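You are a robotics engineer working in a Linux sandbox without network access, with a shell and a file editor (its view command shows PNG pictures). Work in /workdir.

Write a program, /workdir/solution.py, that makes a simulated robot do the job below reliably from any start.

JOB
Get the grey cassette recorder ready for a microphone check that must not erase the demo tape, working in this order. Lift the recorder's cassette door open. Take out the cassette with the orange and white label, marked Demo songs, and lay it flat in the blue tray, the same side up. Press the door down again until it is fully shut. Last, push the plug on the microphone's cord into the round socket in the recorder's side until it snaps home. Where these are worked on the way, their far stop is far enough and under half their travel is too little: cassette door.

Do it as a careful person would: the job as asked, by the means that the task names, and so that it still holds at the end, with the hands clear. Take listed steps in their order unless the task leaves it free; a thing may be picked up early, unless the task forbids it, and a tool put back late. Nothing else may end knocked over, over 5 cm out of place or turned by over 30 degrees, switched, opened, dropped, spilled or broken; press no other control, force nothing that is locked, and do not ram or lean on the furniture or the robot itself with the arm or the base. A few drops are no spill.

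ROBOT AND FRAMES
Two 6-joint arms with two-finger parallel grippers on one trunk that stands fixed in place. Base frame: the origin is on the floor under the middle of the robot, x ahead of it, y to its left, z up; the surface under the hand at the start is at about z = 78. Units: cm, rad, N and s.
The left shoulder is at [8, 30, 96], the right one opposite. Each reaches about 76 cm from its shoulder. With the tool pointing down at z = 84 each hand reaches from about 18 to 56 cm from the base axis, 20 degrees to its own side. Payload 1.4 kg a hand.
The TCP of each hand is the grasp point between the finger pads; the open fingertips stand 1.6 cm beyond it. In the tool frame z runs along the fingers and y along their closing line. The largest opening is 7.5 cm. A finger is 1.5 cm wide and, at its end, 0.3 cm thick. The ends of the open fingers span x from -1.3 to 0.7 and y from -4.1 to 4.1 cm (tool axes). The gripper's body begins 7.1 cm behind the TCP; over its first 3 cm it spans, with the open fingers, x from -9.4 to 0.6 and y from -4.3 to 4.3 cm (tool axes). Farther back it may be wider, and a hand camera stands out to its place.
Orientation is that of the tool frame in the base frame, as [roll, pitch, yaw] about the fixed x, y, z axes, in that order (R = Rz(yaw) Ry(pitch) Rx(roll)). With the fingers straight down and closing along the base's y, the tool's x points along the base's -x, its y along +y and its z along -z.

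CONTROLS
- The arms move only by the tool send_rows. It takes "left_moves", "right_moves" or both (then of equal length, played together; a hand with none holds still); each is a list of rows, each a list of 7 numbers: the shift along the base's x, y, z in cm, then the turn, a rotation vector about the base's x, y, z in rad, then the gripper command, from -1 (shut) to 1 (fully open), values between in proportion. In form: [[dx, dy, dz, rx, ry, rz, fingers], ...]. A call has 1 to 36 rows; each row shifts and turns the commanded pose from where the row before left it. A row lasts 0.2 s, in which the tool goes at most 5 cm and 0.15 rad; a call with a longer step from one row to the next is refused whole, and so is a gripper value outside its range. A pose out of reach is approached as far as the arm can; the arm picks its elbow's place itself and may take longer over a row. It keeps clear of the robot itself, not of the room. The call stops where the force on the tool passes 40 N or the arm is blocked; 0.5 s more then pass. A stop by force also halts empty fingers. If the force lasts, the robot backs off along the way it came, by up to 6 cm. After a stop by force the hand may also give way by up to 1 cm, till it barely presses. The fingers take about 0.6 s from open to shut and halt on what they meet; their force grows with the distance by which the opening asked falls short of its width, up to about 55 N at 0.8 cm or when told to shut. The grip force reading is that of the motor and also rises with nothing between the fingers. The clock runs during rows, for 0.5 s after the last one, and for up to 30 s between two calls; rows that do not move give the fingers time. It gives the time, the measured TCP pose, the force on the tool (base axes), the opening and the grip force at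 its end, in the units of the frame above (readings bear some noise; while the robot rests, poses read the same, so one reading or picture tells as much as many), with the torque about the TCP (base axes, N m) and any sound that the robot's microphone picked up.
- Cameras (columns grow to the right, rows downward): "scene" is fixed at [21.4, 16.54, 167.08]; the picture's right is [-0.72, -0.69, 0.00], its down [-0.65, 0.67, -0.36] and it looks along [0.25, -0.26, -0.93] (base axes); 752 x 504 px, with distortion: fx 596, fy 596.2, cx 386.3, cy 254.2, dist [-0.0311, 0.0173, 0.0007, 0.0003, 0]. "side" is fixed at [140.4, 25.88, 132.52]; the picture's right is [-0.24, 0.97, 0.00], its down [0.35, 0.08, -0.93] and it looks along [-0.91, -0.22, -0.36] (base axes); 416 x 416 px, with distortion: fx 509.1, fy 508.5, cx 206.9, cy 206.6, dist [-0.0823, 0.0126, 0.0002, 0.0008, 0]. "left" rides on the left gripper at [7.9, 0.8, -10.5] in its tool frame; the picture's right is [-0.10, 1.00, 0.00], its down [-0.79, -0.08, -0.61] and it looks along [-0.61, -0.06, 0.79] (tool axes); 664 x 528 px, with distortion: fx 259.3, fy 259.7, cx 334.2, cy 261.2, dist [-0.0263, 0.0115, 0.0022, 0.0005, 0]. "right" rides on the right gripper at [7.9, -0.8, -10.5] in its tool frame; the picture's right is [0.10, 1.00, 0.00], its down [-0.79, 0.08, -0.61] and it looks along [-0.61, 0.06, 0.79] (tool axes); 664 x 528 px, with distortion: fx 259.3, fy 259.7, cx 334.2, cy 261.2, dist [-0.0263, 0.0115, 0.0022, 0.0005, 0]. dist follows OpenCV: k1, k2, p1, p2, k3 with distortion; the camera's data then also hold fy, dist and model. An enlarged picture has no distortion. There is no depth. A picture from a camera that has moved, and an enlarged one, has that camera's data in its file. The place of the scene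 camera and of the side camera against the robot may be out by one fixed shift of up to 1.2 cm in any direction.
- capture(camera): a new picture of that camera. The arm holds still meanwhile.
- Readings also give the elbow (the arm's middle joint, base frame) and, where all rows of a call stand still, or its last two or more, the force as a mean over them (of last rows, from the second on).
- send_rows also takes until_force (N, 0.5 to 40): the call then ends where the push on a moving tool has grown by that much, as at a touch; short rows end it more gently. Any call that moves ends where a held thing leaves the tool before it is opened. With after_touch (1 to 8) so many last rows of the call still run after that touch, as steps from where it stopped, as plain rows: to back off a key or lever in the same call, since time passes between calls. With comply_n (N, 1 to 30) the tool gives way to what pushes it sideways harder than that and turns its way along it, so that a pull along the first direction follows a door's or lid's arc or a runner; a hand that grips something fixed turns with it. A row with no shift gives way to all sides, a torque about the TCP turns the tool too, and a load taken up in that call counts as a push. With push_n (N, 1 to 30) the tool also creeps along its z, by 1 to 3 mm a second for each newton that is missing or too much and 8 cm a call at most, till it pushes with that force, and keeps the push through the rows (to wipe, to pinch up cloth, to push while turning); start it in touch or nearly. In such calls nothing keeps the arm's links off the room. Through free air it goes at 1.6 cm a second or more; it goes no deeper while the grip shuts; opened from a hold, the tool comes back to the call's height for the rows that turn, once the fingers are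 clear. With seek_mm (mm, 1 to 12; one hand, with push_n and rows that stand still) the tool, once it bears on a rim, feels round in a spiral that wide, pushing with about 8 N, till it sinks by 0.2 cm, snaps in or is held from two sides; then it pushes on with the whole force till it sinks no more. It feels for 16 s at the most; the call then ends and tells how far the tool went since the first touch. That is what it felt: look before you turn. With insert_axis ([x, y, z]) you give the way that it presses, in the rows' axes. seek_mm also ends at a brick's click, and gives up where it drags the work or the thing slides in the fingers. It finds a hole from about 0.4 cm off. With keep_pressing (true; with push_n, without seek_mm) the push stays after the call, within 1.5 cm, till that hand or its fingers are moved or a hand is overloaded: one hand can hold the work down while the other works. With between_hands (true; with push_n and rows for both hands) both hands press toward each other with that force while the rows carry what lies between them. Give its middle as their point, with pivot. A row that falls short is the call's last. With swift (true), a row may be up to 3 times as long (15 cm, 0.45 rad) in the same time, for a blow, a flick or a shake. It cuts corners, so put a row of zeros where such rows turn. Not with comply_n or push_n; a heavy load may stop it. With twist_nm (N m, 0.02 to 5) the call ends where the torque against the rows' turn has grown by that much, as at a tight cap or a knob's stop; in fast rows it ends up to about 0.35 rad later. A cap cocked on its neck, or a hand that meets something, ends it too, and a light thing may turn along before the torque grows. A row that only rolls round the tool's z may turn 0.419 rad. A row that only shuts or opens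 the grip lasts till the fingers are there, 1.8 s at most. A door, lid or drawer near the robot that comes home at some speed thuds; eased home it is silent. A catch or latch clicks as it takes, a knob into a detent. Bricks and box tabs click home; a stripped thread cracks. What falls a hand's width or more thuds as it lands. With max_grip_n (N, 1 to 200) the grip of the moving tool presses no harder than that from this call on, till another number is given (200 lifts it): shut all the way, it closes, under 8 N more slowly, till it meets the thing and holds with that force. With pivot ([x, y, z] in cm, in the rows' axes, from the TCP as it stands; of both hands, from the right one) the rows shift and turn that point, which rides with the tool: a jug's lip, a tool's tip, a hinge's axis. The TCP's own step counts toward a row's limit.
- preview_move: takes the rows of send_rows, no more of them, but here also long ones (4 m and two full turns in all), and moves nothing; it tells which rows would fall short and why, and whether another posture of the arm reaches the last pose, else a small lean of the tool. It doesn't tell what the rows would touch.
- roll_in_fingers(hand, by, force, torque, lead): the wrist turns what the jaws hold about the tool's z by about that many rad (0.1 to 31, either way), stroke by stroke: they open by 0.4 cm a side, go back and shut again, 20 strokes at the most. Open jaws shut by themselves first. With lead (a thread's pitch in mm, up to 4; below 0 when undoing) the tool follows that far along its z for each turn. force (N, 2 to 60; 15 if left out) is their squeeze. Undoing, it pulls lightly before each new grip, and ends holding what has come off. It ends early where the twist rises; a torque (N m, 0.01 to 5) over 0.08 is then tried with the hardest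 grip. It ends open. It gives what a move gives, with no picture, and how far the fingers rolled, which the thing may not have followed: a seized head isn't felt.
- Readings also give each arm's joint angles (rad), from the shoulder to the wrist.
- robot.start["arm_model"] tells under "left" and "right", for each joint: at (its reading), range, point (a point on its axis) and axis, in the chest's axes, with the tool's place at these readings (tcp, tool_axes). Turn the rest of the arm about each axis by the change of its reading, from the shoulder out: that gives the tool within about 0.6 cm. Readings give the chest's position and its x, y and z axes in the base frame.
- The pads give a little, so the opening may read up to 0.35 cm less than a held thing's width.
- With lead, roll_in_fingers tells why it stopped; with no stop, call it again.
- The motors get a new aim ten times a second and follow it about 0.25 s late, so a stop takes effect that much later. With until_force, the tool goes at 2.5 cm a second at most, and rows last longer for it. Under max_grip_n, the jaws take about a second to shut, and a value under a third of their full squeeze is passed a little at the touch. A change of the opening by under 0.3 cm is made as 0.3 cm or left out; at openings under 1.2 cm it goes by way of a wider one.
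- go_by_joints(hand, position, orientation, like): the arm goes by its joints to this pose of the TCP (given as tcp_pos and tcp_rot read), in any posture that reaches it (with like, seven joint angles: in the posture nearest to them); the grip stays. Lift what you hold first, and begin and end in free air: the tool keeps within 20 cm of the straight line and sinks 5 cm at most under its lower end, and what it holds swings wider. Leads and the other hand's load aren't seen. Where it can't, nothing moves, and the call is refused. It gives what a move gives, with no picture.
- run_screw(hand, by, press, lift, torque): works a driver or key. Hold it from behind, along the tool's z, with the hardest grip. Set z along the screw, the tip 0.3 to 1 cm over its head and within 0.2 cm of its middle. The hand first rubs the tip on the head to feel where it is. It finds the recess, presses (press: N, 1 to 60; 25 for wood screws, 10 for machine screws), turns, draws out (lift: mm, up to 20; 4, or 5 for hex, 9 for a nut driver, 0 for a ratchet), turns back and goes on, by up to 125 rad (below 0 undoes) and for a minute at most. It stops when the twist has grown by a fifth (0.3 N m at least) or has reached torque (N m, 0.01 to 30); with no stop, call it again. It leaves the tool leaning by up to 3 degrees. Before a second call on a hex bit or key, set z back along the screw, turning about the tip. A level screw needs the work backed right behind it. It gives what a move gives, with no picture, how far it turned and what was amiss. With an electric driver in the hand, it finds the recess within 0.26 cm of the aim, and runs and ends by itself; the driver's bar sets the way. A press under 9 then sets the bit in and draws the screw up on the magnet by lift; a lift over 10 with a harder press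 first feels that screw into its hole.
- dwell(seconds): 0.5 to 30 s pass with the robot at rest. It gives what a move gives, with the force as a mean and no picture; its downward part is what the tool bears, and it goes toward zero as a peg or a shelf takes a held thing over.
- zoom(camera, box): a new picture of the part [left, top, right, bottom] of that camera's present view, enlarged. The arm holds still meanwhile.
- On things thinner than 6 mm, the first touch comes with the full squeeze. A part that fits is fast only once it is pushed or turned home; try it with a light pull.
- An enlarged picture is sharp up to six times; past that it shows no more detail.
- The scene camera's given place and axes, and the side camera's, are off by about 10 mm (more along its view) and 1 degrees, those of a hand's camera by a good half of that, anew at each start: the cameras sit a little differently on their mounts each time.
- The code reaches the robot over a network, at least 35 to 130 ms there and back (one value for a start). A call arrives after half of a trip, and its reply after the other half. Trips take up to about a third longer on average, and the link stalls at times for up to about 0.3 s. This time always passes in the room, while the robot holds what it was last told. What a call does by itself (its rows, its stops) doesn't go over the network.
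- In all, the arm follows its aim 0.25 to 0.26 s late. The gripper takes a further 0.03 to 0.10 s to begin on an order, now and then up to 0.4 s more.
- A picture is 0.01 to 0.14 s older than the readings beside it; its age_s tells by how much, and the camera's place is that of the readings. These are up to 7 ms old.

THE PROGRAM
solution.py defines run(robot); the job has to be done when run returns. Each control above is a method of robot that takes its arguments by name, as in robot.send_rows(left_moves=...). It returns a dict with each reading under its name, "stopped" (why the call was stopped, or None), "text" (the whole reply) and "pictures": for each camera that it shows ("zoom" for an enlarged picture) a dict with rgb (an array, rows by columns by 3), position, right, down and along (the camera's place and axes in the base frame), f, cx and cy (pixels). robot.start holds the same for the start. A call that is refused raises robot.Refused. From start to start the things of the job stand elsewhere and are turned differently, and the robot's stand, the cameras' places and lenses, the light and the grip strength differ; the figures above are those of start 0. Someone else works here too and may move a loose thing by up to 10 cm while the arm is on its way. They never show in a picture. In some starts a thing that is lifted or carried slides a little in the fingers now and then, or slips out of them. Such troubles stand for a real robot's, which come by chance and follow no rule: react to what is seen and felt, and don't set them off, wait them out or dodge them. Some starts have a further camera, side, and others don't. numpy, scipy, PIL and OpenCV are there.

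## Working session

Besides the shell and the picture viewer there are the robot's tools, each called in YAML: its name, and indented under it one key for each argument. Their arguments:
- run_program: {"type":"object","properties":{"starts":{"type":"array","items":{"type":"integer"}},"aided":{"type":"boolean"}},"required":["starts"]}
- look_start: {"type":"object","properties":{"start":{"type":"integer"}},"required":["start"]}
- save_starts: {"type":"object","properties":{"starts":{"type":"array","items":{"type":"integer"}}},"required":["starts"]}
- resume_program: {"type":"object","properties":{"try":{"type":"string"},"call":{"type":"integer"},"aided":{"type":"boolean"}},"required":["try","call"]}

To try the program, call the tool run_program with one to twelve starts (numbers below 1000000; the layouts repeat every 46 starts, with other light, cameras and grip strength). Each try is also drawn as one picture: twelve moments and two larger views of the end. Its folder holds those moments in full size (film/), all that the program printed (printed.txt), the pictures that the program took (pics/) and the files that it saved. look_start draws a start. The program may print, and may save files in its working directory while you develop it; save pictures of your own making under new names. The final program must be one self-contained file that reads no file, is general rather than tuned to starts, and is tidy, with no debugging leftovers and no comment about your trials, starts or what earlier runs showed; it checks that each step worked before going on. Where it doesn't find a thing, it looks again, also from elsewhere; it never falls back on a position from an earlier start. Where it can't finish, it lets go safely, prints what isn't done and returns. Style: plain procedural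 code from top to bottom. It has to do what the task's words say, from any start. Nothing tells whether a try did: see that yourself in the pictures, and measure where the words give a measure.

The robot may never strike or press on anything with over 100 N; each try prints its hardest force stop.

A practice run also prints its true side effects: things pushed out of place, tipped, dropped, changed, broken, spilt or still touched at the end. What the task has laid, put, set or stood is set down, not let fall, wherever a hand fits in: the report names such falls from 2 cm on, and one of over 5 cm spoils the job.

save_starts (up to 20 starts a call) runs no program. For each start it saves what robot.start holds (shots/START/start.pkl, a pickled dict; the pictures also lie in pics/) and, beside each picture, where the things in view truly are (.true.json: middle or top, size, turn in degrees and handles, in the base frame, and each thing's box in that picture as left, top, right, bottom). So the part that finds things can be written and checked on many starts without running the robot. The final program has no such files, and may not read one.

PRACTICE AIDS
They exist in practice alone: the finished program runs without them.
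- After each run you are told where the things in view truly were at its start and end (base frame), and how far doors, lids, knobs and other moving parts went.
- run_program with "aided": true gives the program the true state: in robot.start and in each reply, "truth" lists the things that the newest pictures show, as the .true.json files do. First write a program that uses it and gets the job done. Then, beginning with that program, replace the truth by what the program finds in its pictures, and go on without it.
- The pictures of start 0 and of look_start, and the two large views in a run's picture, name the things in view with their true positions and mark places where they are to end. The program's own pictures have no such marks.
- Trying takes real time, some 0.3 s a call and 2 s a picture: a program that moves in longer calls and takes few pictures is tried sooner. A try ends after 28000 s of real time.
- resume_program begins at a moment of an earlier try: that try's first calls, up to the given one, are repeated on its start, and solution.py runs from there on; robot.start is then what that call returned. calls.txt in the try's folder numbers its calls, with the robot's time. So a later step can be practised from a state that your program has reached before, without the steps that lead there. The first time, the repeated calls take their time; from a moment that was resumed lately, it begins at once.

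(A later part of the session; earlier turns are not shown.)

```bash
cd /workdir && cat p4_job.py
```

```text
# ---------------------------------------------------------------- the cassette

def holds(hand, cassette, back, leans=(0.0,), skews=(0.0,)):
    """The ways in which a hand can hold the cassette by its long sides at this pose, back from
    its middle: each with its awkwardness, the fingers' tilt, and the tool's pose on the cassette."""
    found = []
    for end, lean, skew, tilt in product((0, np.pi), leans, skews, radians(np.arange(15, 66, 5))):
        grip = frame(rotvec=(0, 0, end)) @ frame((-back - 0.5, 0, 3.2 * abs(lean)), (lean, 0, skew))
        grip = grip @ tool_pose((0.5, 0, -0.3), 0, tilt)
        knob = apply(inv(cassette @ grip) @ things["recorder"], KNOB)
        spare = margin(hand, cassette @ grip)
        if spare > 0.8 and (abs(abs(knob[1]) - 3.7) > 1.5 or np.hypot(knob[0], knob[2] - 1) > 2.2):
            askew = 3 * abs(lean) + 7 * abs(skew) + (skew != 0)
            found.append((tilt + 0.05 * back + askew + 0.15 * max(4 - spare, 0), tilt, grip))
    return found


def squared(grip):
    """The hold once the closing fingers have turned the cassette square to them."""
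    tip, skew = apply(grip, TIP), wrap(np.arctan2(-grip[0, 1], grip[1, 1]), np.pi)
    return frame(tip * [1, 0, 1], (0, 0, -skew)) @ frame(-tip) @ grip


def release_hold(options, tilt):
    """The best hold for setting down a cassette that was gripped at tilt, with its awkwardness.
    The two tilts may differ, as the cassette pivots in the fingers when it lands."""
    return min(((cost + 1.5 * abs(other - tilt), grip) for cost, other, grip in options),
               key=lambda option: option[0], default=(np.inf, None))


def plan_pick(source, target):
    """The hand and hold of the easiest pick from which the cassette can be set down at the target.
    After picks that failed, chance has a say, so that other holds are tried."""
    best, random = (np.inf, None, None), np.random.default_rng(things["failed picks"])
    for hand, back in product(arms, (2.0, 3.3)):
        picks = holds(hand, source, back, skews=SKEWS)
        releases = holds(hand, target, back, LEANS) if picks else []
        for cost, tilt, grip in picks:
            cost += release_hold(releases, tilt)[0] + random.uniform(0, 0.5 * max(things["failed picks"] - 1, 0))
            best = min(best, (cost, hand, grip), key=lambda plan: plan[0])
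    return best[1:]


def holding(hand, name):
    return arms[hand]["grip"] == -1 and abs(now[hand + "_width"] - GRIPPED[name]) < 0.35


def hover_pose(hand, pose):
    """Far enough above a pose for the camera to see the recorder well."""
    return above(hand, pose, max(DESK + 10 - apply(pose, TIP)[2], 7))


def pick_cassette(robot, hand, grip):
    """Close the fingers on the cassette. Tells whether they hold it."""
    reach_out(robot, hand, hover_pose(hand, things["cassette"] @ grip), OPENING)
    if not sight(robot, hand, "cassette") or lies_in_well() and door_is_shut():
        return False
    pose = things["cassette"] @ grip
    if margin(hand, pose) < 0:
        return False
    move(robot, hand, raised(pose, 2.5), 0.4)
    if home_in(robot, hand, "cassette") and glide(robot, hand, pose, DOWN) < 0.35:
        set_grip(robot, hand, 0, 25)
        note("gripped")
        if holding(hand, "cassette"):
            return True
        set_grip(robot, hand, OPENING)
    del things["cassette"]
    rise(robot, hand, 5)
    return False


def check_hold(view, hand, grip):
    """The tool's pose on the held cassette as the view shows it; the cassette is then hidden in that view."""
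    pose = hand_pose(hand) @ inv(grip)
    pivot = pose @ frame(grip[:3, 3])
    seen, support = fit(view, CASSETTE, pose, pivot, (0.4, 0.08, 0.15, 0.015, 0.1, 0.015), search=1000)
    note("cassette held", view, seen, support, gap(np.eye(4), inv(pose) @ seen))
    pose = seen if support > 0.6 else pose
    hide(view, apply(pose, list(product((-5.1, 5.1), (-3.3, 3.3), (-0.5, 0.5)))))
    return inv(pose) @ hand_pose(hand)


def landing(hand, grip, target):
    """The tool's pose to set the cassette, held so, down at the target, or None."""
    back = -apply(grip, TIP)[0] * np.sign(grip[0, 2])
    release = release_hold(holds(hand, target, back, LEANS), np.arccos(-grip[2, 2]))[1]
    return None if release is None else target @ release


def set_down(robot, hand, pose, within=np.inf):
    """Lower what the hand holds until it rests, and let go. Tells whether it did:
    the hand keeps hold if it comes to rest more than within above the pose."""
    height = glide(robot, hand, raised(pose, 0.5), DOWN, push=4.0) + 0.5     # firm enough to pivot it level
    if height < 0.6:
        height = glide(robot, hand, raised(pose, -0.4), DOWN, push=1.0) - 0.4
    if height < within:
        set_grip(robot, hand, now[hand + "_width"] + 0.6)
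    rise(robot, hand, 3)
    return height < within


def in_tray():
    """The pose of a cassette that lies in the middle of the tray."""
    return things["tray"] @ frame((0, 0, 0.7))


def deliver(robot, hand, grip, target, height, to_tray):
    """Carry the held cassette over the target, and watch it and the tray while setting it down.
    Returns the pose at which it was let go, or None."""
    for _ in range(3):
        pose = landing(hand, grip, target)
        if pose is None or not holding(hand, "cassette"):
            break
        travel(robot, hand, above(hand, pose, 6), height)
        if not holding(hand, "cassette"):
            break
        view = take_view(robot, hand)
        grip = check_hold(view, hand, grip)
        if to_tray:
            if not recognise(robot, view, "tray"):
                break
            moved, target = norm(gap(target, in_tray())[:2]) > 3, in_tray()
            pose = landing(hand, grip, target)
            if moved or pose is None:
                continue
        move(robot, hand, raised(pose, 3.2), 0.4, pace=1.5)
        if not holding(hand, "cassette"):
            break
        view = take_view(robot, hand)
        grip = check_hold(view, hand, grip)
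        pose = landing(hand, grip, target)
        if pose is None or to_tray and not home_in(robot, hand, "tray", view):
            continue
        if set_down(robot, hand, pose, within=0.9):
            return target
    return None


def carry_cassette(robot, target, to_tray):
    """One attempt to bring the cassette to the target pose. If it can't go there, it is put back."""
    hand, grip = plan_pick(things["cassette"], target)
    note("plan", None, None, None, hand, None if grip is None else np.degrees(np.arccos(-grip[2, 2])), grip)
    if hand is None:
        drag_cassette(robot)
        return
    if not pick_cassette(robot, hand, grip):
        things["failed picks"] += 1
        return
    things["failed picks"], start = 0, hand_pose(hand)
    height = 8.5 if crosses_recorder(things.pop("cassette"), target) else 5.0
    rise(robot, hand, 3)
    laid = deliver(robot, hand, squared(grip), target, height, to_tray)
    if laid is not None:
        things["cassette"] = laid
        move(robot, hand, above(hand, hand_pose(hand), 7))
        view = look(robot, hand)
        for name in ("cassette", "tray") if to_tray else ("cassette",):
            recognise(robot, view, name)
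    elif holding(hand, "cassette"):
        note("PUTBACK")
        travel(robot, hand, raised(start, 2.5), height)
        set_down(robot, hand, start)
    else: note("LOST")


def crosses_recorder(source, target):
    """Whether the straight way between two poses comes near the recorder."""
    way = apply(inv(things["recorder"]), np.linspace(source[:3, 3], target[:3, 3], 20))
    return ((np.abs(way[:, 0]) < 12.5) & (np.abs(way[:, 1]) < 17)).any()


def drag_cassette(robot):
    """Where no hand can line up with the cassette on the door, hook shut fingers
    over its far side and draw it to the near side of the door."""
    start, hooks = things["cassette"], []
    spot = apply(start, (0, 4.1 * np.sign(start[0, 1]), 0.1))
    for tilt, roll, hand in product(radians([45, 50, 55, 60, 65, 70]), (0, 0.4, -0.4, 0.8, -0.8), arms):
        back = inward(hand, frame(spot))
        hooks.append((hand, tool_pose(spot, np.arctan2(-back[1], -back[0]), tilt, roll)))
    hand, pose = max(hooks, key=lambda option: min(margin(*option), 1.0))
    note("drag", None, pose, None, hand, margin(hand, pose), np.degrees(np.arccos(-pose[2, 2])), pose[2, 1])
    if not lies_on_recorder() or margin(hand, pose) < -0.8:
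        raise Unfinished("the cassette lies out of reach")
    reach_out(robot, hand, hover_pose(hand, pose), OPENING)
    if sight(robot, hand, "cassette"):
        pose = things.pop("cassette") @ inv(start) @ pose
        arms[hand]["grip"] = -1.0
        move(robot, hand, raised(pose, 2.0), 0.4)
        creep(robot, hand, raised(pose, -0.3), DOWN, push=1.5)
        for _ in range(12):
            if now["stopped"] or apply(inv(things["recorder"]) @ hand_pose(hand), TIP)[0] < 0.9:
                break
            shift(robot, hand, (-0.8, 0, 0), pace=0.2)
        note("dragged", None, None, None, gap(hand_pose(hand), pose), lead(hand))
        ease_off(robot, hand)
        rise(robot, hand, 5)


def lies_in_well():
    x, y, z = apply(inv(things["recorder"]), things["cassette"][:3, 3])
    return abs(x) < 2 and abs(y + 2) < 2 and z < 5.1


def lies_on_recorder():
    return things["cassette"][2, 3] > DESK + 3.5 and not lies_in_well()


def lies_in_tray():
    pose = inv(in_tray()) @ things["cassette"]
    note("in tray", None, None, None, gap(np.eye(4), pose))
    corners = apply(pose, list(product((-5, 5), (-3.2, 3.2), [0])))
    return (np.abs(corners) < (6.7, 4.4, 0.7)).all()


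def parking_place(robot):
    go_home(robot)
    spots, room = free_spots(take_view(robot, "scene"))
    worth = np.minimum(room, 2.5) - 0.1 * norm(spots - things["recorder"][:3, 3] + [12, 6, 0], axis=1)
    for spot in spots[np.argsort(-worth)]:
        place = frame(spot + [0, 0, 0.45])
        if all(release_hold(holds(hand, place, 2.0), radians(60))[0] < np.inf for hand in arms):
            return place
    raise Unfinished("there is no free place on the desk for the cassette")


def clear_door(robot):
    """Set the cassette aside if it lies on the recorder; one that can't be seen lies under the door."""
    if not seek(robot, "cassette"):
        return True
    if lies_on_recorder():
        carry_cassette(robot, parking_place(robot), to_tray=False)
    return "cassette" in things and not lies_on_recorder()


def stow_cassette(robot):
    locate(robot, "tray")
    locate(robot, "cassette")
    if not lies_in_tray():
        direct = plan_pick(things["cassette"], in_tray())[0] is not None    # else it goes by way of the desk
        carry_cassette(robot, in_tray() if direct else parking_place(robot), to_tray=direct)
    return "cassette" in things and "tray" in things and lies_in_tray()


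# ---------------------------------------------------------------- the door

def lever_pose(angle, spot, width):
    """The right hand, rolled so that its lower finger lies flat, with that finger's corner at a spot of the door."""
    tilt = np.interp(angle, radians([8, 45]), radians([56, 75]))
    return tool_pose(apply(door_pose(angle), spot), yaw_of(things["recorder"]) + radians(26), tilt, radians(70),
                     np.add(TIP, (0, -width / 2, 0)))


def measure_door(robot, hand):
    """Take the door's angle from the hand's camera and, with the hand away, from above."""
    views = [look(robot, hand, 0.6)]
    go_home(robot)
    views.append(enlarged(robot, take_view(robot, "scene"), apply(things["recorder"], (0, -2, 8)), 12))
    things["door"] = find_door_angle(views)
    for view in views: note("door", view, door_pose(things["door"]))


def lift_tab(robot):
    """Slip a fingertip under the door's tab from the side, and lift the door ajar. Tells whether it got there."""
    beside, under = lever_pose(0, (-3.2, -6.8, 5.0), 3.0), lever_pose(0, (-1.3, -6.55, 5.1), 3.0)
    move(robot, "right", raised(beside, 1.9), 0.3)
    look(robot, "right", 0.3)
    move(robot, "right", raised(beside, 1.6), 0.3)
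    level = glide(robot, "right", beside, DOWN, push=1.3)      # the fingertip finds the recorder's top by touch
    if level > 0.6 or glide(robot, "right", raised(under, level), things["recorder"][:3, 0], push=1.5) > 1.2:
        move(robot, "right", raised(beside, 0.6), 0.5)
        rise(robot, "right", 5)
        return False
    creep(robot, "right", lever_pose(radians(7), (-1.2, -6.5, 5.55), 3.0), UP, push=5.0)     # until the catch gives
    for angle in radians([17, 25, 35]):
        move(robot, "right", lever_pose(angle, (-1.0, -6.55, 5.55), 3.0), 0.35, pace=1.0)
    move(robot, "right", lever_pose(radians(30), (-2.5, -9.0, 5.5), 3.0), pace=1.0)
    things["door"] = radians(35)
    return True


def open_door(robot):
    """Lift the door by its tab; then reach under it with shut fingers and swing it up to its stop."""
    sweep = [(20, -8.5), (20, -4.6), (35, -4.6), (50, -4.0), (65, -3.5), (78, -3.5), (90, -3.5), (99, -3.5)]
    sweep = [lever_pose(radians(angle), (-3.0, y, 5.55), 0.3) for angle, y in sweep]
    reach_out(robot, "right", above("right", lever_pose(0, (-3.0, -6.85, 5.38), 3.0), 6), 3.0)
    if not place_hand(robot, "right"):
        return False
    if min(reach_margin("right", pose) for pose in sweep) < -0.5:
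        raise Unfinished("the door is out of reach")
    if things["door"] > radians(32) or lift_tab(robot):
        set_grip(robot, "right", 0.3)
        for pose in sweep:
            if not move(robot, "right", pose, 0.5, pace=1.0) and now["stopped"]:
                break
            note("sweep", None, None, None, gap(hand_pose("right"), pose))
        things["door"] = radians(99)
        shift(robot, "right", things["recorder"][:3, :3] @ (0, -4, 0), pace=1.0)
        shift(robot, "right", things["recorder"][:3, :3] @ (-6, -2, 1))
    measure_door(robot, "right")
    return things["door"] > radians(88)


def shut_door(robot):
    """Sweep the door down with the shut fingers of the left hand, and press it home."""
    spot, heading = np.array([-3.5, -4.2, 6.0]), yaw_of(things["recorder"]) - radians(35)
    for tilt in radians([45, 50, 55, 60, 65]):
        pushing = lambda angle: tool_pose(apply(door_pose(angle), spot), heading, tilt)
        if min(reach_margin("left", pushing(angle)) for angle in (0, 0.5, 1.0)) > 3:
            break
    behind = frame((0, 2, 0)) @ pushing(radians(100))
    reach_out(robot, "left", frame((-5, 3, 3)) @ behind, 0.3)
    if not place_hand(robot, "left"):
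        return False
    move(robot, "left", behind)
    for angle in radians([90, 70, 50, 30, 14]):
        move(robot, "left", pushing(angle), 0.6, pace=1.0)
    things["door"] = 0.0
    glide(robot, "left", raised(pushing(0), -1.0), DOWN, push=1.5)
    shift(robot, "left", 1.5 * UP)
    arms["left"]["grip"] = 1.0
    move(robot, "left", above("left", pushing(0), 8))
    measure_door(robot, "left")
    return door_is_shut()


# ---------------------------------------------------------------- the plug

def socket_pose(grip, depth):
    """The left tool's pose with the pin's tip this deep in the socket, rolled about the pin towards the shoulder."""
    return things["recorder"] @ frame(SOCKET) @ frame((depth - 4.3, 0, 0), (-0.6, 0, 0)) @ grip


def pick_plug(robot, grip):
    """Take the plug by its barrel and lift it. Tells whether the left hand holds it."""
    if margin("left", things["plug"] @ grip) < -1:
        raise Unfinished("the plug is out of reach")
    reach_out(robot, "left", hover_pose("left", things["plug"] @ grip), OPENING)
    if not sight(robot, "left", "plug"):
        return False
    pose = things["plug"] @ grip
    arms["left"]["grip"] = 0.0
    move(robot, "left", raised(pose, 2.5), 0.4)
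    view = enlarged(robot, take_view(robot, "left"), apply(things["plug"], (1, 0, 0)), 4.5)
    if home_in(robot, "left", "plug", view) and glide(robot, "left", pose, DOWN) < 0.3:
        set_grip(robot, "left", 0)
    rise(robot, "left", 2.5)
    return holding("left", "plug")


def hold_recorder(robot):
    """Press the recorder on the desk by its shut door with the right hand. Tells whether it does."""
    poses = [things["recorder"] @ tool_pose((x, -4.3, 6.0), radians(50), tilt, radians(20))
             for x, tilt in product((0.5, -2, -4), radians([50, 57, 64]))]
    pose = max(poses, key=lambda option: min(margin("right", option), 2.5))
    arms["right"].update(out=True, grip=1.0)
    travel(robot, "right", above("right", pose, 7))
    if not place_hand(robot, "right"):
        return False
    arms["right"]["grip"] = -1.0
    for push in (5.0, 4.0, 3.0):       # an arm that leads too far counts as blocked and stops pressing
        move(robot, "right", raised(pose, 1.5), 0.5)
        left = creep(robot, "right", raised(pose, -2.0), DOWN, push, force=15)
        if not now["stopped"]:
            shift(robot, "right", -0.7 * pose[:3, 2], pace=0.3)     # the fingertips now also pull against the push
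            note("pressing", None, None, None, gap(hand_pose("right"), pose), lead("right"))
            return 0.7 < left < 2.7 and not now["stopped"]
    return False


def aim_pin(robot, grip):
    """Before the socket, see where the hole and the pin truly are. Returns the tool's pose on the plug, or None."""
    peep = socket_pose(frame((0, 0.3, -0.45)) @ grip, -2.2)     # from here the hole shows clear of pin and fingers
    move(robot, "left", peep, 0.25, pace=1.5)
    hole = things["recorder"] @ frame(SOCKET)
    view = enlarged(robot, take_view(robot, "left"), hole[:3, 3], 3.0)
    seen, support = fit(view, socket_outline, things["recorder"], hole, (0.1, 0.35, 0.35, 0.02, 0, 0), search=1000)
    note("socket", view, seen, support, gap(hole, seen @ frame(SOCKET)))
    if not trusted(support, gap(hole, seen @ frame(SOCKET)), 0.35, least=0.2):
        return None
    correct_hand("left", view, things["recorder"] @ inv(seen))
    plug = hand_pose("left") @ inv(grip)
    seen, support = fit(view, pin_outline, plug, plug, (0.15, 0.05, 0.15, 0, 0.08, 0.03), search=1500)
    note("pin", view, seen, support, gap(np.eye(4), inv(plug) @ seen))
    return inv(seen) @ hand_pose("left") if support > 0.3 else grip


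def seat_plug(robot, grip):
    """Bring the plug lightly up to the socket. Tells whether the socket guides it: then it can't be nudged down."""
    axes = things["recorder"][:3, :3]
    for side, up in ((0.1, 0.05), (0.38, 0.05), (-0.2, 0.05), (0.1, 0.35), (0.1, -0.25)):
        line = frame(axes @ (0, side, up))
        move(robot, "left", line @ socket_pose(grip, -0.5), 0.3, pace=1.0)
        left = creep(robot, "left", line @ socket_pose(grip, 4.8), axes[:, 0], push=1.0)
        if snapped() or not 0.9 < left < 2.5:
            return False
        before = hand_pose("left")
        shift(robot, "left", axes @ (0.6, 0, -1.8), pace=0.4)
        note("seat", None, None, None, gap(socket_pose(grip, 0), before)[:3], gap(before, hand_pose("left"))[2])
        if snapped() or now["stopped"]:
            return False
        if gap(before, hand_pose("left"))[2] > -0.7:
            shift(robot, "left", 1.4 * UP, pace=0.5)
            return True
        shift(robot, "left", axes @ (-2.5, 0, 1.8), pace=0.6)
    return False


def push_plug_home(robot, grip, push):
    """Tells whether the plug snapped in or holds against a light pull; else it is drawn out again.
    The firm push is aimed towards the recorder's middle, so that the recorder doesn't slew."""
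    axes = things["recorder"][:3, :3]
    sounds.clear()
    if seat_plug(robot, grip) and not snapped():
        beyond = frame(0.9 * axes[:, 0]) @ hand_pose("left")
        creep(robot, "left", beyond, axes[:, 0], push - lead("left")[:3] @ axes[:, 0], aside=0.1 * axes[:, 1])
    ease_off(robot, "left")
    return snapped() or glide(robot, "left", socket_pose(grip, -1.5), -axes[:, 0]) > 3.3 or snapped()


def insert_plug(robot, grip):
    """Aim and push, with the pin raised by a few degrees: the soft wrist lets it dip under the push."""
    for degrees, push in ((4, 3.6), (6.5, 4.0), (2, 4.4)):
        move(robot, "left", raised(socket_pose(grip, -3), 5))
        pressing = arms["right"]["out"] and norm(lead("right")[:3]) > 2.2      # any stop ends the right hand's push
        if not pressing and not hold_recorder(robot):
            return False
        look(robot, "left", 0.6)
        if not holding("left", "plug"):
            return False
        aimed = aim_pin(robot, grip)
        pitch = frame((2.4, 0, 0), (0, -radians(degrees), 0)) @ frame((-2.4, 0, 0))
        if aimed is not None and push_plug_home(robot, pitch @ aimed, push):
            return True
    move(robot, "left", raised(socket_pose(grip, -3), 5))
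    return False


def plug_in(robot):
    locate(robot, "plug")
    grip, home = tool_pose((-0.3, 0, -0.42), 0, radians(35)), False
    if pick_plug(robot, grip):
        home = insert_plug(robot, grip)
        ease_off(robot, "right")
        rise(robot, "right", 6)
        go_home(robot, ["right"])
        if not home and holding("left", "plug"):
            move(robot, "left", raised(things["plug"] @ grip, 2.5), 0.4, pace=1.5)
            glide(robot, "left", things["plug"] @ grip, DOWN, push=3.0)
    things.pop("plug", None)
    if arms["left"]["grip"] < 0.5:
        set_grip(robot, "left", 4.0)
        rise(robot, "left", 7)
    return home and is_plugged_in(robot)


def is_plugged_in(robot):
    """Whether the barrel, dark or light against what lies behind it, shows where it does when the plug is home."""
    set_grip(robot, "left", OPENING)
    home = things["recorder"] @ frame(SOCKET) @ frame((-1.5, 0, 0))
    view = enlarged(robot, look(robot, "left", 0.6), home[:3, 3], 4.5)
    seen, support = fit(view, lambda view, pose: rod_outline(view, BARREL, pose), home, home,
                        (0.5, 0.15, 0.1, 0, 0.02, 0.03), search=400)
    note("plug home", view, seen, support, gap(home, seen))
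    return support > 0.17 and (inv(home) @ seen)[0, 3] > -0.6


# ---------------------------------------------------------------- the job

def take_bearings(robot):
    """Let each hand see the recorder, which ties its readings to the other cameras."""
    for hand in arms:
        for offset in ((0, -2), (-6, 3)):
            if not arms[hand]["placed"]:
                look_out(robot, hand, offset)
    return all(arm["placed"] for arm in arms.values())


def let_go(robot):
    """Set down whatever a hand still holds, and take the hands away."""
    for hand in arms:
        if arms[hand]["grip"] == -1 and now[hand + "_width"] > 0.7:
            set_down(robot, hand, raised(hand_pose(hand), DESK - apply(hand_pose(hand), TIP)[2]))
    go_home(robot)


def run(robot):
    steps = [(take_bearings, 3, "find the recorder"),
             (clear_door, 8, "clear the door"),
             (open_door, 5, "open the door"),
             (stow_cassette, 8, "lay the cassette in the tray"),
             (shut_door, 5, "shut the door"),
             (plug_in, 6, "plug the microphone in")]
    now.update(robot.start)
    things.clear()
    sounds.clear()
    things.update({"scene camera": np.eye(4), "door": 0.0, "failed picks": 0})
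    for hand in SHOULDERS:
        arms[hand] = {"shift": np.zeros(3), "turn": np.eye(3), "mount": np.eye(4), "grip": 1.0,
                      "command": read_pose(hand), "out": False, "placed": False}
    try:
        for hand in arms:
            calibrate_camera(robot, hand)
        survey_recorder(robot)
        while steps:
            step, attempts, _ = steps[0]
            for _ in range(attempts):
                note("STEP " + steps[0][2])
                if step(robot):
                    break
                survey_recorder(robot)
            else:
                raise Unfinished(f"{attempts} attempts failed")
            del steps[0]
    except (Unfinished, robot.Refused) as trouble:
        print(f"Stopped: {trouble}. Not done: " + ", ".join(name for *_, name in steps) + ".")
    let_go(robot)
```

run_program:
  starts: [26,33,34,29]

```text
start 26: the program ran to its end; ended at 339 s after 337 calls; force stops 0; side effects: none; picture: runs/070_start26/film.png
truly, at the start (base frame, cm): cassette door middle [64.0, 7.6, 83.8], turned to -0.0 degrees (shut 0.0, open 100.0); cassette tape middle [64.0, 8.0, 84.5], turned 0.0 degrees; blue battery tray middle [51.1, -12.6, 78.7], turned -76.0 degrees; microphone plug middle [47.2, 10.1, 78.6], turned -100.0 degrees; recorder microphone socket middle [56.5, 7.0, 80.4], turned -90.0 degrees; microphone cord middle [45.6, 29.4, 79.0]; cassette recorder middle [64.0, 10.0, 80.5], turned 0.0 degrees; recorder mains cord middle [70.9, 24.1, 81.5]; usb stick middle [70.6, -32.5, 78.4], turned 90.0 degrees; microphone middle [58.6, 52.8, 79.9], turned 145.0 degrees; usb stick middle [70.6, -36.0, 78.4], turned 90.0 degrees; tempo weight middle [70.4, 46.7, 92.2], slid to 4.0 (shut 0.0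, open 8.5); rechargeable battery middle [74.0, -27.0, 78.7], turned -180.0 degrees; recorder record button middle [58.9, -0.6, 83.2], slid to -0.0 (shut 0.0, open 0.3); rechargeable battery middle [74.0, -23.0, 78.7], turned -180.0 degrees; metronome pendulum middle [70.3, 49.8, 82.1], turned to 16.8 degrees (shut -36.0, open 36.0)
truly, at the end (base frame, cm): cassette door middle [64.0, 7.6, 83.8], turned to -0.0 degrees (shut 0.0, open 100.0); cassette tape middle [51.2, -12.8, 78.8], turned 103.0 degrees; blue battery tray middle [51.1, -12.6, 78.7], turned -77.0 degrees; microphone plug middle [54.5, 7.0, 80.4], turned -90.0 degrees; recorder microphone socket middle [56.5, 7.0, 80.4], turned -90.0 degrees; microphone cord middle [51.4, 24.8, 78.6]; microphone middle [62.2, 49.9, 79.9], turned -79.0 degrees; recorder mains cord middle [70.9, 24.1, 81.5]; usb stick middle [70.6, -36.0, 78.4], turned 90.0 degrees; usb stick middle [70.6, -32.5, 78.4], turned 90.0 degrees; cassette recorder middle [64.0, 10.0, 80.5], turned 0.0 degrees; rechargeable battery middle [74.0, -27.0, 78.7], turned -180.0 degrees; recorder record button middle [58.9, -0.6, 83.2], slid to -0.0 (shut 0.0, open 0.3); rechargeable battery middle [74.0, -23.0, 78.7], turned -180.0 degrees; metronome winding key middle [76.5, 42.9, 83.0], turned to -0.0 degrees (shut 0.0, open 360.0); rechargeable battery middle [74.0, -20.0, 78.7], turned -180.0 degrees
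truly, parts that move: cassette door turns from 0 (shut) to 100 (open) degrees: -0 at the start, -0 to 98.9 on the way, -0 at the end; tempo weight slides from 0 (shut) to 85 (open) mm: 40 at the start, 40 to 40 on the way, 40 at the end; recorder record button slides from 0 (shut) to 3 (open) mm: -0 at the start, -0 to -0 on the way, -0 at the end; metronome pendulum turns from -36 (shut) to 36 (open) degrees: 16.8 at the start, 16.8 to 16.8 on the way, 16.8 at the end; recorder play button slides from 0 (shut) to 3 (open) mm: -0 at the start, -0 to -0 on the way, -0 at the end; recorder rewind button slides from 0 (shut) to 3 (open) mm: -0 at the start, -0 to -0 on the way, -0 at the end; recorder volume knob turns from 0 (shut) to 270 (open) degrees: 135 at the start, 135 to 135 on the way, 135 at the end; recorder stop button slides from 0 (shut) to 3 (open) mm: -0 at the start, -0 to -0 on the way, -0 at the end

start 33: the program ran to its end; ended at 374 s after 341 calls; force stops 0; side effects: none; picture: runs/070_start33/film.png
truly, at the start (base frame, cm): cassette door middle [64.0, 7.6, 83.8], turned to -0.0 degrees (shut 0.0, open 100.0); cassette tape middle [62.3, 7.3, 84.5], turned 174.0 degrees; blue battery tray middle [51.1, -14.1, 78.7], turned -83.0 degrees; microphone plug middle [47.2, 10.1, 78.6], turned -100.0 degrees; recorder microphone socket middle [56.5, 7.0, 80.4], turned -90.0 degrees; microphone cord middle [45.6, 29.4, 79.0]; cassette recorder middle [64.0, 10.0, 80.5], turned 0.0 degrees; usb stick middle [70.6, -32.5, 78.4], turned 90.0 degrees; recorder mains cord middle [70.9, 24.1, 81.5]; microphone middle [58.6, 52.8, 79.9], turned 145.0 degrees; usb stick middle [70.6, -36.0, 78.4], turned 90.0 degrees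; tempo weight middle [70.4, 46.7, 92.2], slid to 4.0 (shut 0.0, open 8.5); rechargeable battery middle [74.0, -27.0, 78.7], turned -180.0 degrees; recorder record button middle [58.9, -0.6, 83.2], slid to -0.0 (shut 0.0, open 0.3); rechargeable battery middle [74.0, -23.0, 78.7], turned -180.0 degrees; rechargeable battery middle [74.0, -20.0, 78.7], turned -180.0 degrees
truly, at the end (base frame, cm): cassette door middle [64.0, 7.6, 83.8], turned to -0.0 degrees (shut 0.0, open 100.0); cassette tape middle [50.9, -14.3, 78.8], turned -85.0 degrees; blue battery tray middle [51.0, -14.2, 78.7], turned -84.0 degrees; microphone plug middle [54.5, 7.0, 80.4], turned -90.0 degrees; recorder microphone socket middle [56.5, 7.0, 80.4], turned -90.0 degrees; microphone cord middle [51.5, 24.9, 78.7]; microphone middle [62.2, 50.0, 79.9], turned -95.0 degrees; recorder mains cord middle [70.9, 24.1, 81.5]; usb stick middle [70.6, -32.5, 78.4], turned 90.0 degrees; usb stick middle [70.6, -36.0, 78.4], turned 90.0 degrees; cassette recorder middle [64.0, 10.0, 80.5], turned 0.0 degrees; recorder record button middle [58.9, -0.6, 83.2], slid to -0.0 (shut 0.0, open 0.3); rechargeable battery middle [74.0, -27.0, 78.7], turned -180.0 degrees; metronome winding key middle [76.5, 42.9, 83.0], turned to -0.0 degrees (shut 0.0, open 360.0); rechargeable battery middle [74.0, -23.0, 78.7], turned -180.0 degrees; wooden metronome middle [75.1, 49.9, 88.7], turned -84.0 degrees
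truly, parts that move: cassette door turns from 0 (shut) to 100 (open) degrees: -0 at the start, -0 to 98.4 on the way, -0 at the end; tempo weight slides from 0 (shut) to 85 (open) mm: 40 at the start, 40 to 40 on the way, 40 at the end; recorder record button slides from 0 (shut) to 3 (open) mm: -0 at the start, -0 to -0 on the way, -0 at the end; recorder play button slides from 0 (shut) to 3 (open) mm: -0 at the start, -0 to -0 on the way, -0 at the end; recorder rewind button slides from 0 (shut) to 3 (open) mm: -0 at the start, -0 to -0 on the way, -0 at the end; recorder volume knob turns from 0 (shut) to 270 (open) degrees: 135 at the start, 135 to 135 on the way, 135 at the end; recorder stop button slides from 0 (shut) to 3 (open) mm: -0 at the start, -0 to -0 on the way, -0 at the end; metronome catch slides from 0 (shut) to 16 (open) mm: 15.9 at the start, 15.9 to 15.9 on the way, 15.9 at the end

start 34: the program ran to its end; ended at 347 s after 330 calls; force stops 0; side effects: none; picture: runs/070_start34/film.png
truly, at the start (base frame, cm): cassette door middle [59.0, 12.6, 83.8], turned to -0.0 degrees (shut 0.0, open 100.0); cassette tape middle [58.3, 12.2, 84.5], turned 74.0 degrees; blue battery tray middle [52.3, -9.3, 78.7], turned -96.0 degrees; microphone plug middle [42.2, 15.1, 78.6], turned -100.0 degrees; recorder microphone socket middle [51.5, 12.0, 80.4], turned -90.0 degrees; microphone cord middle [40.6, 34.4, 79.0]; cassette recorder middle [59.0, 15.0, 80.5], turned 0.0 degrees; recorder mains cord middle [65.9, 29.1, 81.5]; usb stick middle [65.6, -31.0, 78.4], turned 90.0 degrees; usb stick middle [65.6, -27.5, 78.4], turned 90.0 degrees; recorder record button middle [53.9, 4.4, 83.2], slid to -0.0 (shut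 0.0, open 0.3); recorder play button middle [57.3, 4.4, 83.2], slid to -0.0 (shut 0.0, open 0.3); rechargeable battery middle [69.0, -22.0, 78.7], turned -180.0 degrees; rechargeable battery middle [69.0, -18.0, 78.7], turned -180.0 degrees; recorder rewind button middle [60.7, 4.4, 83.2], slid to -0.0 (shut 0.0, open 0.3); recorder volume knob middle [64.2, 7.0, 83.7], turned to 135.0 degrees (shut 0.0, open 270.0)
truly, at the end (base frame, cm): cassette door middle [59.0, 12.6, 83.8], turned to -0.0 degrees (shut 0.0, open 100.0); cassette tape middle [51.9, -9.3, 78.8], turned 84.0 degrees; blue battery tray middle [52.1, -9.5, 78.7], turned -97.0 degrees; microphone plug middle [49.5, 12.0, 80.4], turned -90.0 degrees; recorder microphone socket middle [51.5, 12.0, 80.4], turned -90.0 degrees; microphone cord middle [46.4, 29.8, 78.6]; cassette recorder middle [59.0, 15.0, 80.5], turned 0.0 degrees; recorder mains cord middle [65.9, 29.1, 81.5]; usb stick middle [65.6, -31.0, 78.4], turned 90.0 degrees; usb stick middle [65.6, -27.5, 78.4], turned 90.0 degrees; recorder record button middle [53.9, 4.4, 83.2], slid to -0.0 (shut 0.0, open 0.3); recorder play button middle [57.3, 4.4, 83.2], slid to -0.0 (shut 0.0, open 0.3); rechargeable battery middle [69.0, -22.0, 78.7], turned -180.0 degrees; metronome winding key middle [71.5, 47.9, 83.0], turned to -0.0 degrees (shut 0.0, open 360.0); recorder rewind button middle [60.7, 4.4, 83.2], slid to -0.0 (shut 0.0, open 0.3); rechargeable battery middle [69.0, -18.0, 78.7], turned -180.0 degrees
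truly, parts that move: cassette door turns from 0 (shut) to 100 (open) degrees: -0 at the start, -0 to 97.3 on the way, -0 at the end; recorder record button slides from 0 (shut) to 3 (open) mm: -0 at the start, -0 to -0 on the way, -0 at the end; recorder play button slides from 0 (shut) to 3 (open) mm: -0 at the start, -0 to -0 on the way, -0 at the end; recorder rewind button slides from 0 (shut) to 3 (open) mm: -0 at the start, -0 to -0 on the way, -0 at the end; recorder volume knob turns from 0 (shut) to 270 (open) degrees: 135 at the start, 135 to 135 on the way, 135 at the end; tempo weight slides from 0 (shut) to 85 (open) mm: 40 at the start, 40 to 40 on the way, 40 at the end; recorder stop button slides from 0 (shut) to 3 (open) mm: -0 at the start, -0 to -0 on the way, -0 at the end; metronome winding key turns from 0 (shut) to 360 (open) degrees: -0 at the start, -0 to -0 on the way, -0 at the end

start 29: the program ran to its end; ended at 318 s after 320 calls; force stops 0; side effects: none; picture: runs/070_start29/film.png
truly, at the start (base frame, cm): cassette door middle [54.0, 7.6, 83.8], turned to -0.0 degrees (shut 0.0, open 100.0); cassette tape middle [55.3, 3.9, 84.5], turned 76.0 degrees; blue battery tray middle [52.7, -14.2, 78.7], turned 122.0 degrees; microphone plug middle [37.2, 10.1, 78.6], turned -100.0 degrees; recorder microphone socket middle [46.5, 7.0, 80.4], turned -90.0 degrees; microphone cord middle [35.6, 29.4, 79.0]; recorder mains cord middle [60.9, 24.1, 81.5]; usb stick middle [60.6, -32.5, 78.4], turned 90.0 degrees; usb stick middle [60.6, -36.0, 78.4], turned 90.0 degrees; cassette recorder middle [54.0, 10.0, 80.5], turned 0.0 degrees; rechargeable battery middle [64.0, -27.0, 78.7], turned -180.0 degrees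; tempo weight middle [60.4, 46.7, 92.2], slid to 4.0 (shut 0.0, open 8.5); rechargeable battery middle [64.0, -23.0, 78.7], turned -180.0 degrees; metronome catch middle [58.4, 48.4, 81.5], slid to 1.59 (shut 0.0, open 1.6); microphone middle [48.6, 52.8, 79.9], turned 145.0 degrees; rechargeable battery middle [64.0, -20.0, 78.7], turned -180.0 degrees
truly, at the end (base frame, cm): cassette door middle [54.0, 7.6, 83.8], turned to -0.0 degrees (shut 0.0, open 100.0); cassette tape middle [52.6, -14.3, 78.8], turned -57.0 degrees; blue battery tray middle [52.4, -14.3, 78.7], turned 123.0 degrees; microphone plug middle [44.5, 7.0, 80.4], turned -90.0 degrees; recorder microphone socket middle [46.5, 7.0, 80.4], turned -90.0 degrees; microphone cord middle [41.5, 24.9, 78.7]; microphone middle [52.2, 50.0, 79.9], turned -97.0 degrees; recorder mains cord middle [61.0, 24.2, 81.5]; usb stick middle [60.6, -36.0, 78.4], turned 90.0 degrees; usb stick middle [60.6, -32.5, 78.4], turned 90.0 degrees; cassette recorder middle [54.0, 10.0, 80.5], turned 0.0 degrees; metronome winding key middle [66.5, 42.9, 83.0], turned to -0.0 degrees (shut 0.0, open 360.0); rechargeable battery middle [64.0, -27.0, 78.7], turned -180.0 degrees; wooden metronome middle [65.1, 49.9, 88.7], turned -84.0 degrees; rechargeable battery middle [64.0, -23.0, 78.7], turned -180.0 degrees; rechargeable battery middle [64.0, -20.0, 78.7], turned -180.0 degrees
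truly, parts that move: cassette door turns from 0 (shut) to 100 (open) degrees: -0 at the start, -0 to 96.9 on the way, -0 at the end; tempo weight slides from 0 (shut) to 85 (open) mm: 40 at the start, 40 to 40 on the way, 40 at the end; metronome catch slides from 0 (shut) to 16 (open) mm: 15.9 at the start, 15.9 to 15.9 on the way, 15.9 at the end; recorder record button slides from 0 (shut) to 3 (open) mm: -0 at the start, -0 to -0 on the way, -0 at the end; recorder play button slides from 0 (shut) to 3 (open) mm: -0 at the start, -0 to -0 on the way, -0 at the end; recorder rewind button slides from 0 (shut) to 3 (open) mm: -0 at the start, -0 to -0 on the way, -0 at the end; recorder volume knob turns from 0 (shut) to 270 (open) degrees: 135 at the start, 135 to 135 on the way, 135 at the end; recorder stop button slides from 0 (shut) to 3 (open) mm: -0 at the start, -0 to -0 on the way, -0 at the end
```

```bash
cd /workdir && python3 sm.py 070 -s 2>&1 | tail -30
```

```text
070_start26 |3:find |6:clear left40 |20:open door100 |38:lay right25 tray[0.2 0.  0.1] |57:shut 59:click door0 |65:plug press5N seat[2.79 0.03 0.02]-0.3 79:snap[-22   9  14] 
     fingers=0.85(0) recorder@s=0.73(2) look=0.33(53) cassette@s=0.92(7) cassette=0.66(19) cassette near=0.74(44) cassette held=0.73(15) tray@s=0.89(39) tray=0.79(48) tray near=0.68(50) plug@s=0.64(66) plug=0.72(68) plug near=0.63(69) socket=0.46(75) pin=0.56(76) plug home=0.33(82)
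070_start29 |3:find |6:clear right40 16:SLID[0.23 0.06 0.45] [ 0.6 -0.5  0.4] 17:SLID[-0.31 -0.01  0.06] [-0.1  0.4  0. ] |22:open door97 |40:lay right15 tray[0.1 0.1 0.2] |59:shut 61:click door0 |67:plug press7N seat[2.95 0.03 0.01]-0.2 81:snap[-19   8  17] 
     fingers=0.8(0) recorder@s=0.69(2) look=0.43(55) cassette@s=0.21(7) cassette=0.75(12) cassette near=0.7(13) cassette held=0.69(16) tray@s=0.89(41) tray=0.69(50) tray near=0.72(52) plug@s=0.66(68) plug=0.74(70) plug near=0.63(71) socket=0.43(77) pin=0.51(78) plug home=0.34(84)
070_start33 |3:find |6:clear left35 |20:open door99 |38:lay right20 |46:lay right15 tray[-0.1  0.   0.1] |65:shut 67:click door0 |73:plug press4N seat[2.89 0.04 0.01]-0.2 87:snap[-19   8  14] 
     fingers=0.85(1) recorder@s=0.73(2) look=0.41(61) cassette@s=0.79(7) cassette=0.64(10) cassette near=0.28(44) cassette held=0.64(14) tray@s=0.88(39) tray=0.71(56) tray near=0.71(58) plug@s=0.7(74) plug=0.72(76) plug near=0.61(77) socket=0.47(83) pin=0.58(84) plug home=0.33(90)
070_start34 |3:find |6:clear right60 16:SLID[-0.01  0.01  0.12] [ 0.1 -2.9 -0. ] |22:open door98 |40:lay right20 tray[0.  0.2 0.1] |59:shut 61:click door0 |67:plug press4N seat[ 2.98  0.06 -0.  ]-0.2 81:snap[-20   7  15] 
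     fingers=0.82(0) recorder@s=0.69(2) look=0.41(11) cassette@s=0.23(7) cassette=0.69(12) cassette near=0.46(13) cassette held=0.48(16) tray@s=0.91(41) tray=0.82(50) tray near=0.74(52) plug@s=0.68(68) plug=0.74(70) plug near=0.62(71) socket=0.46(77) pin=0.53(78) plug home=0.34(84)
```

View /workdir/runs/070_start33/film.png

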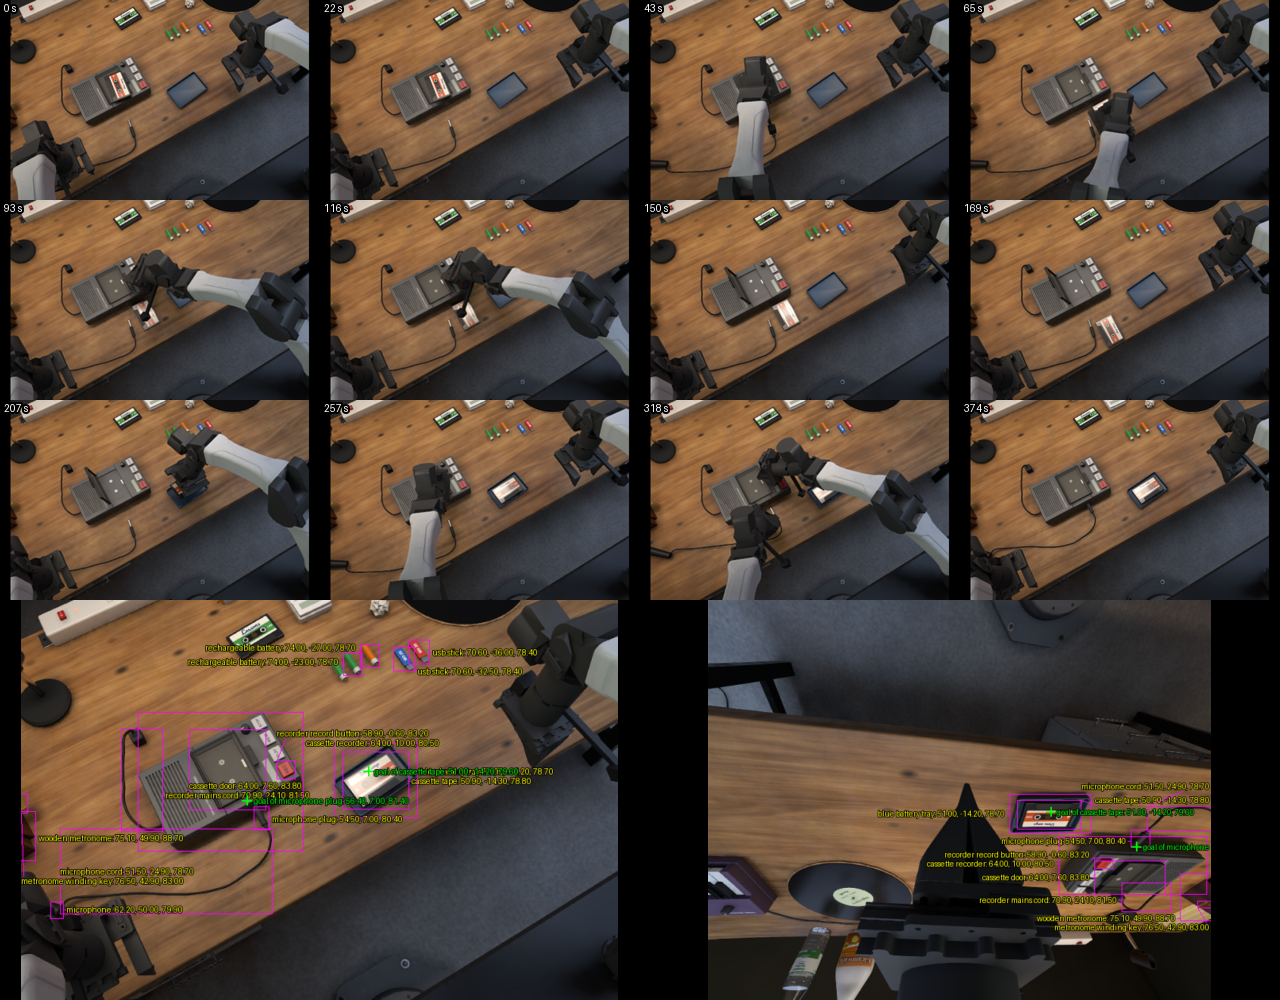

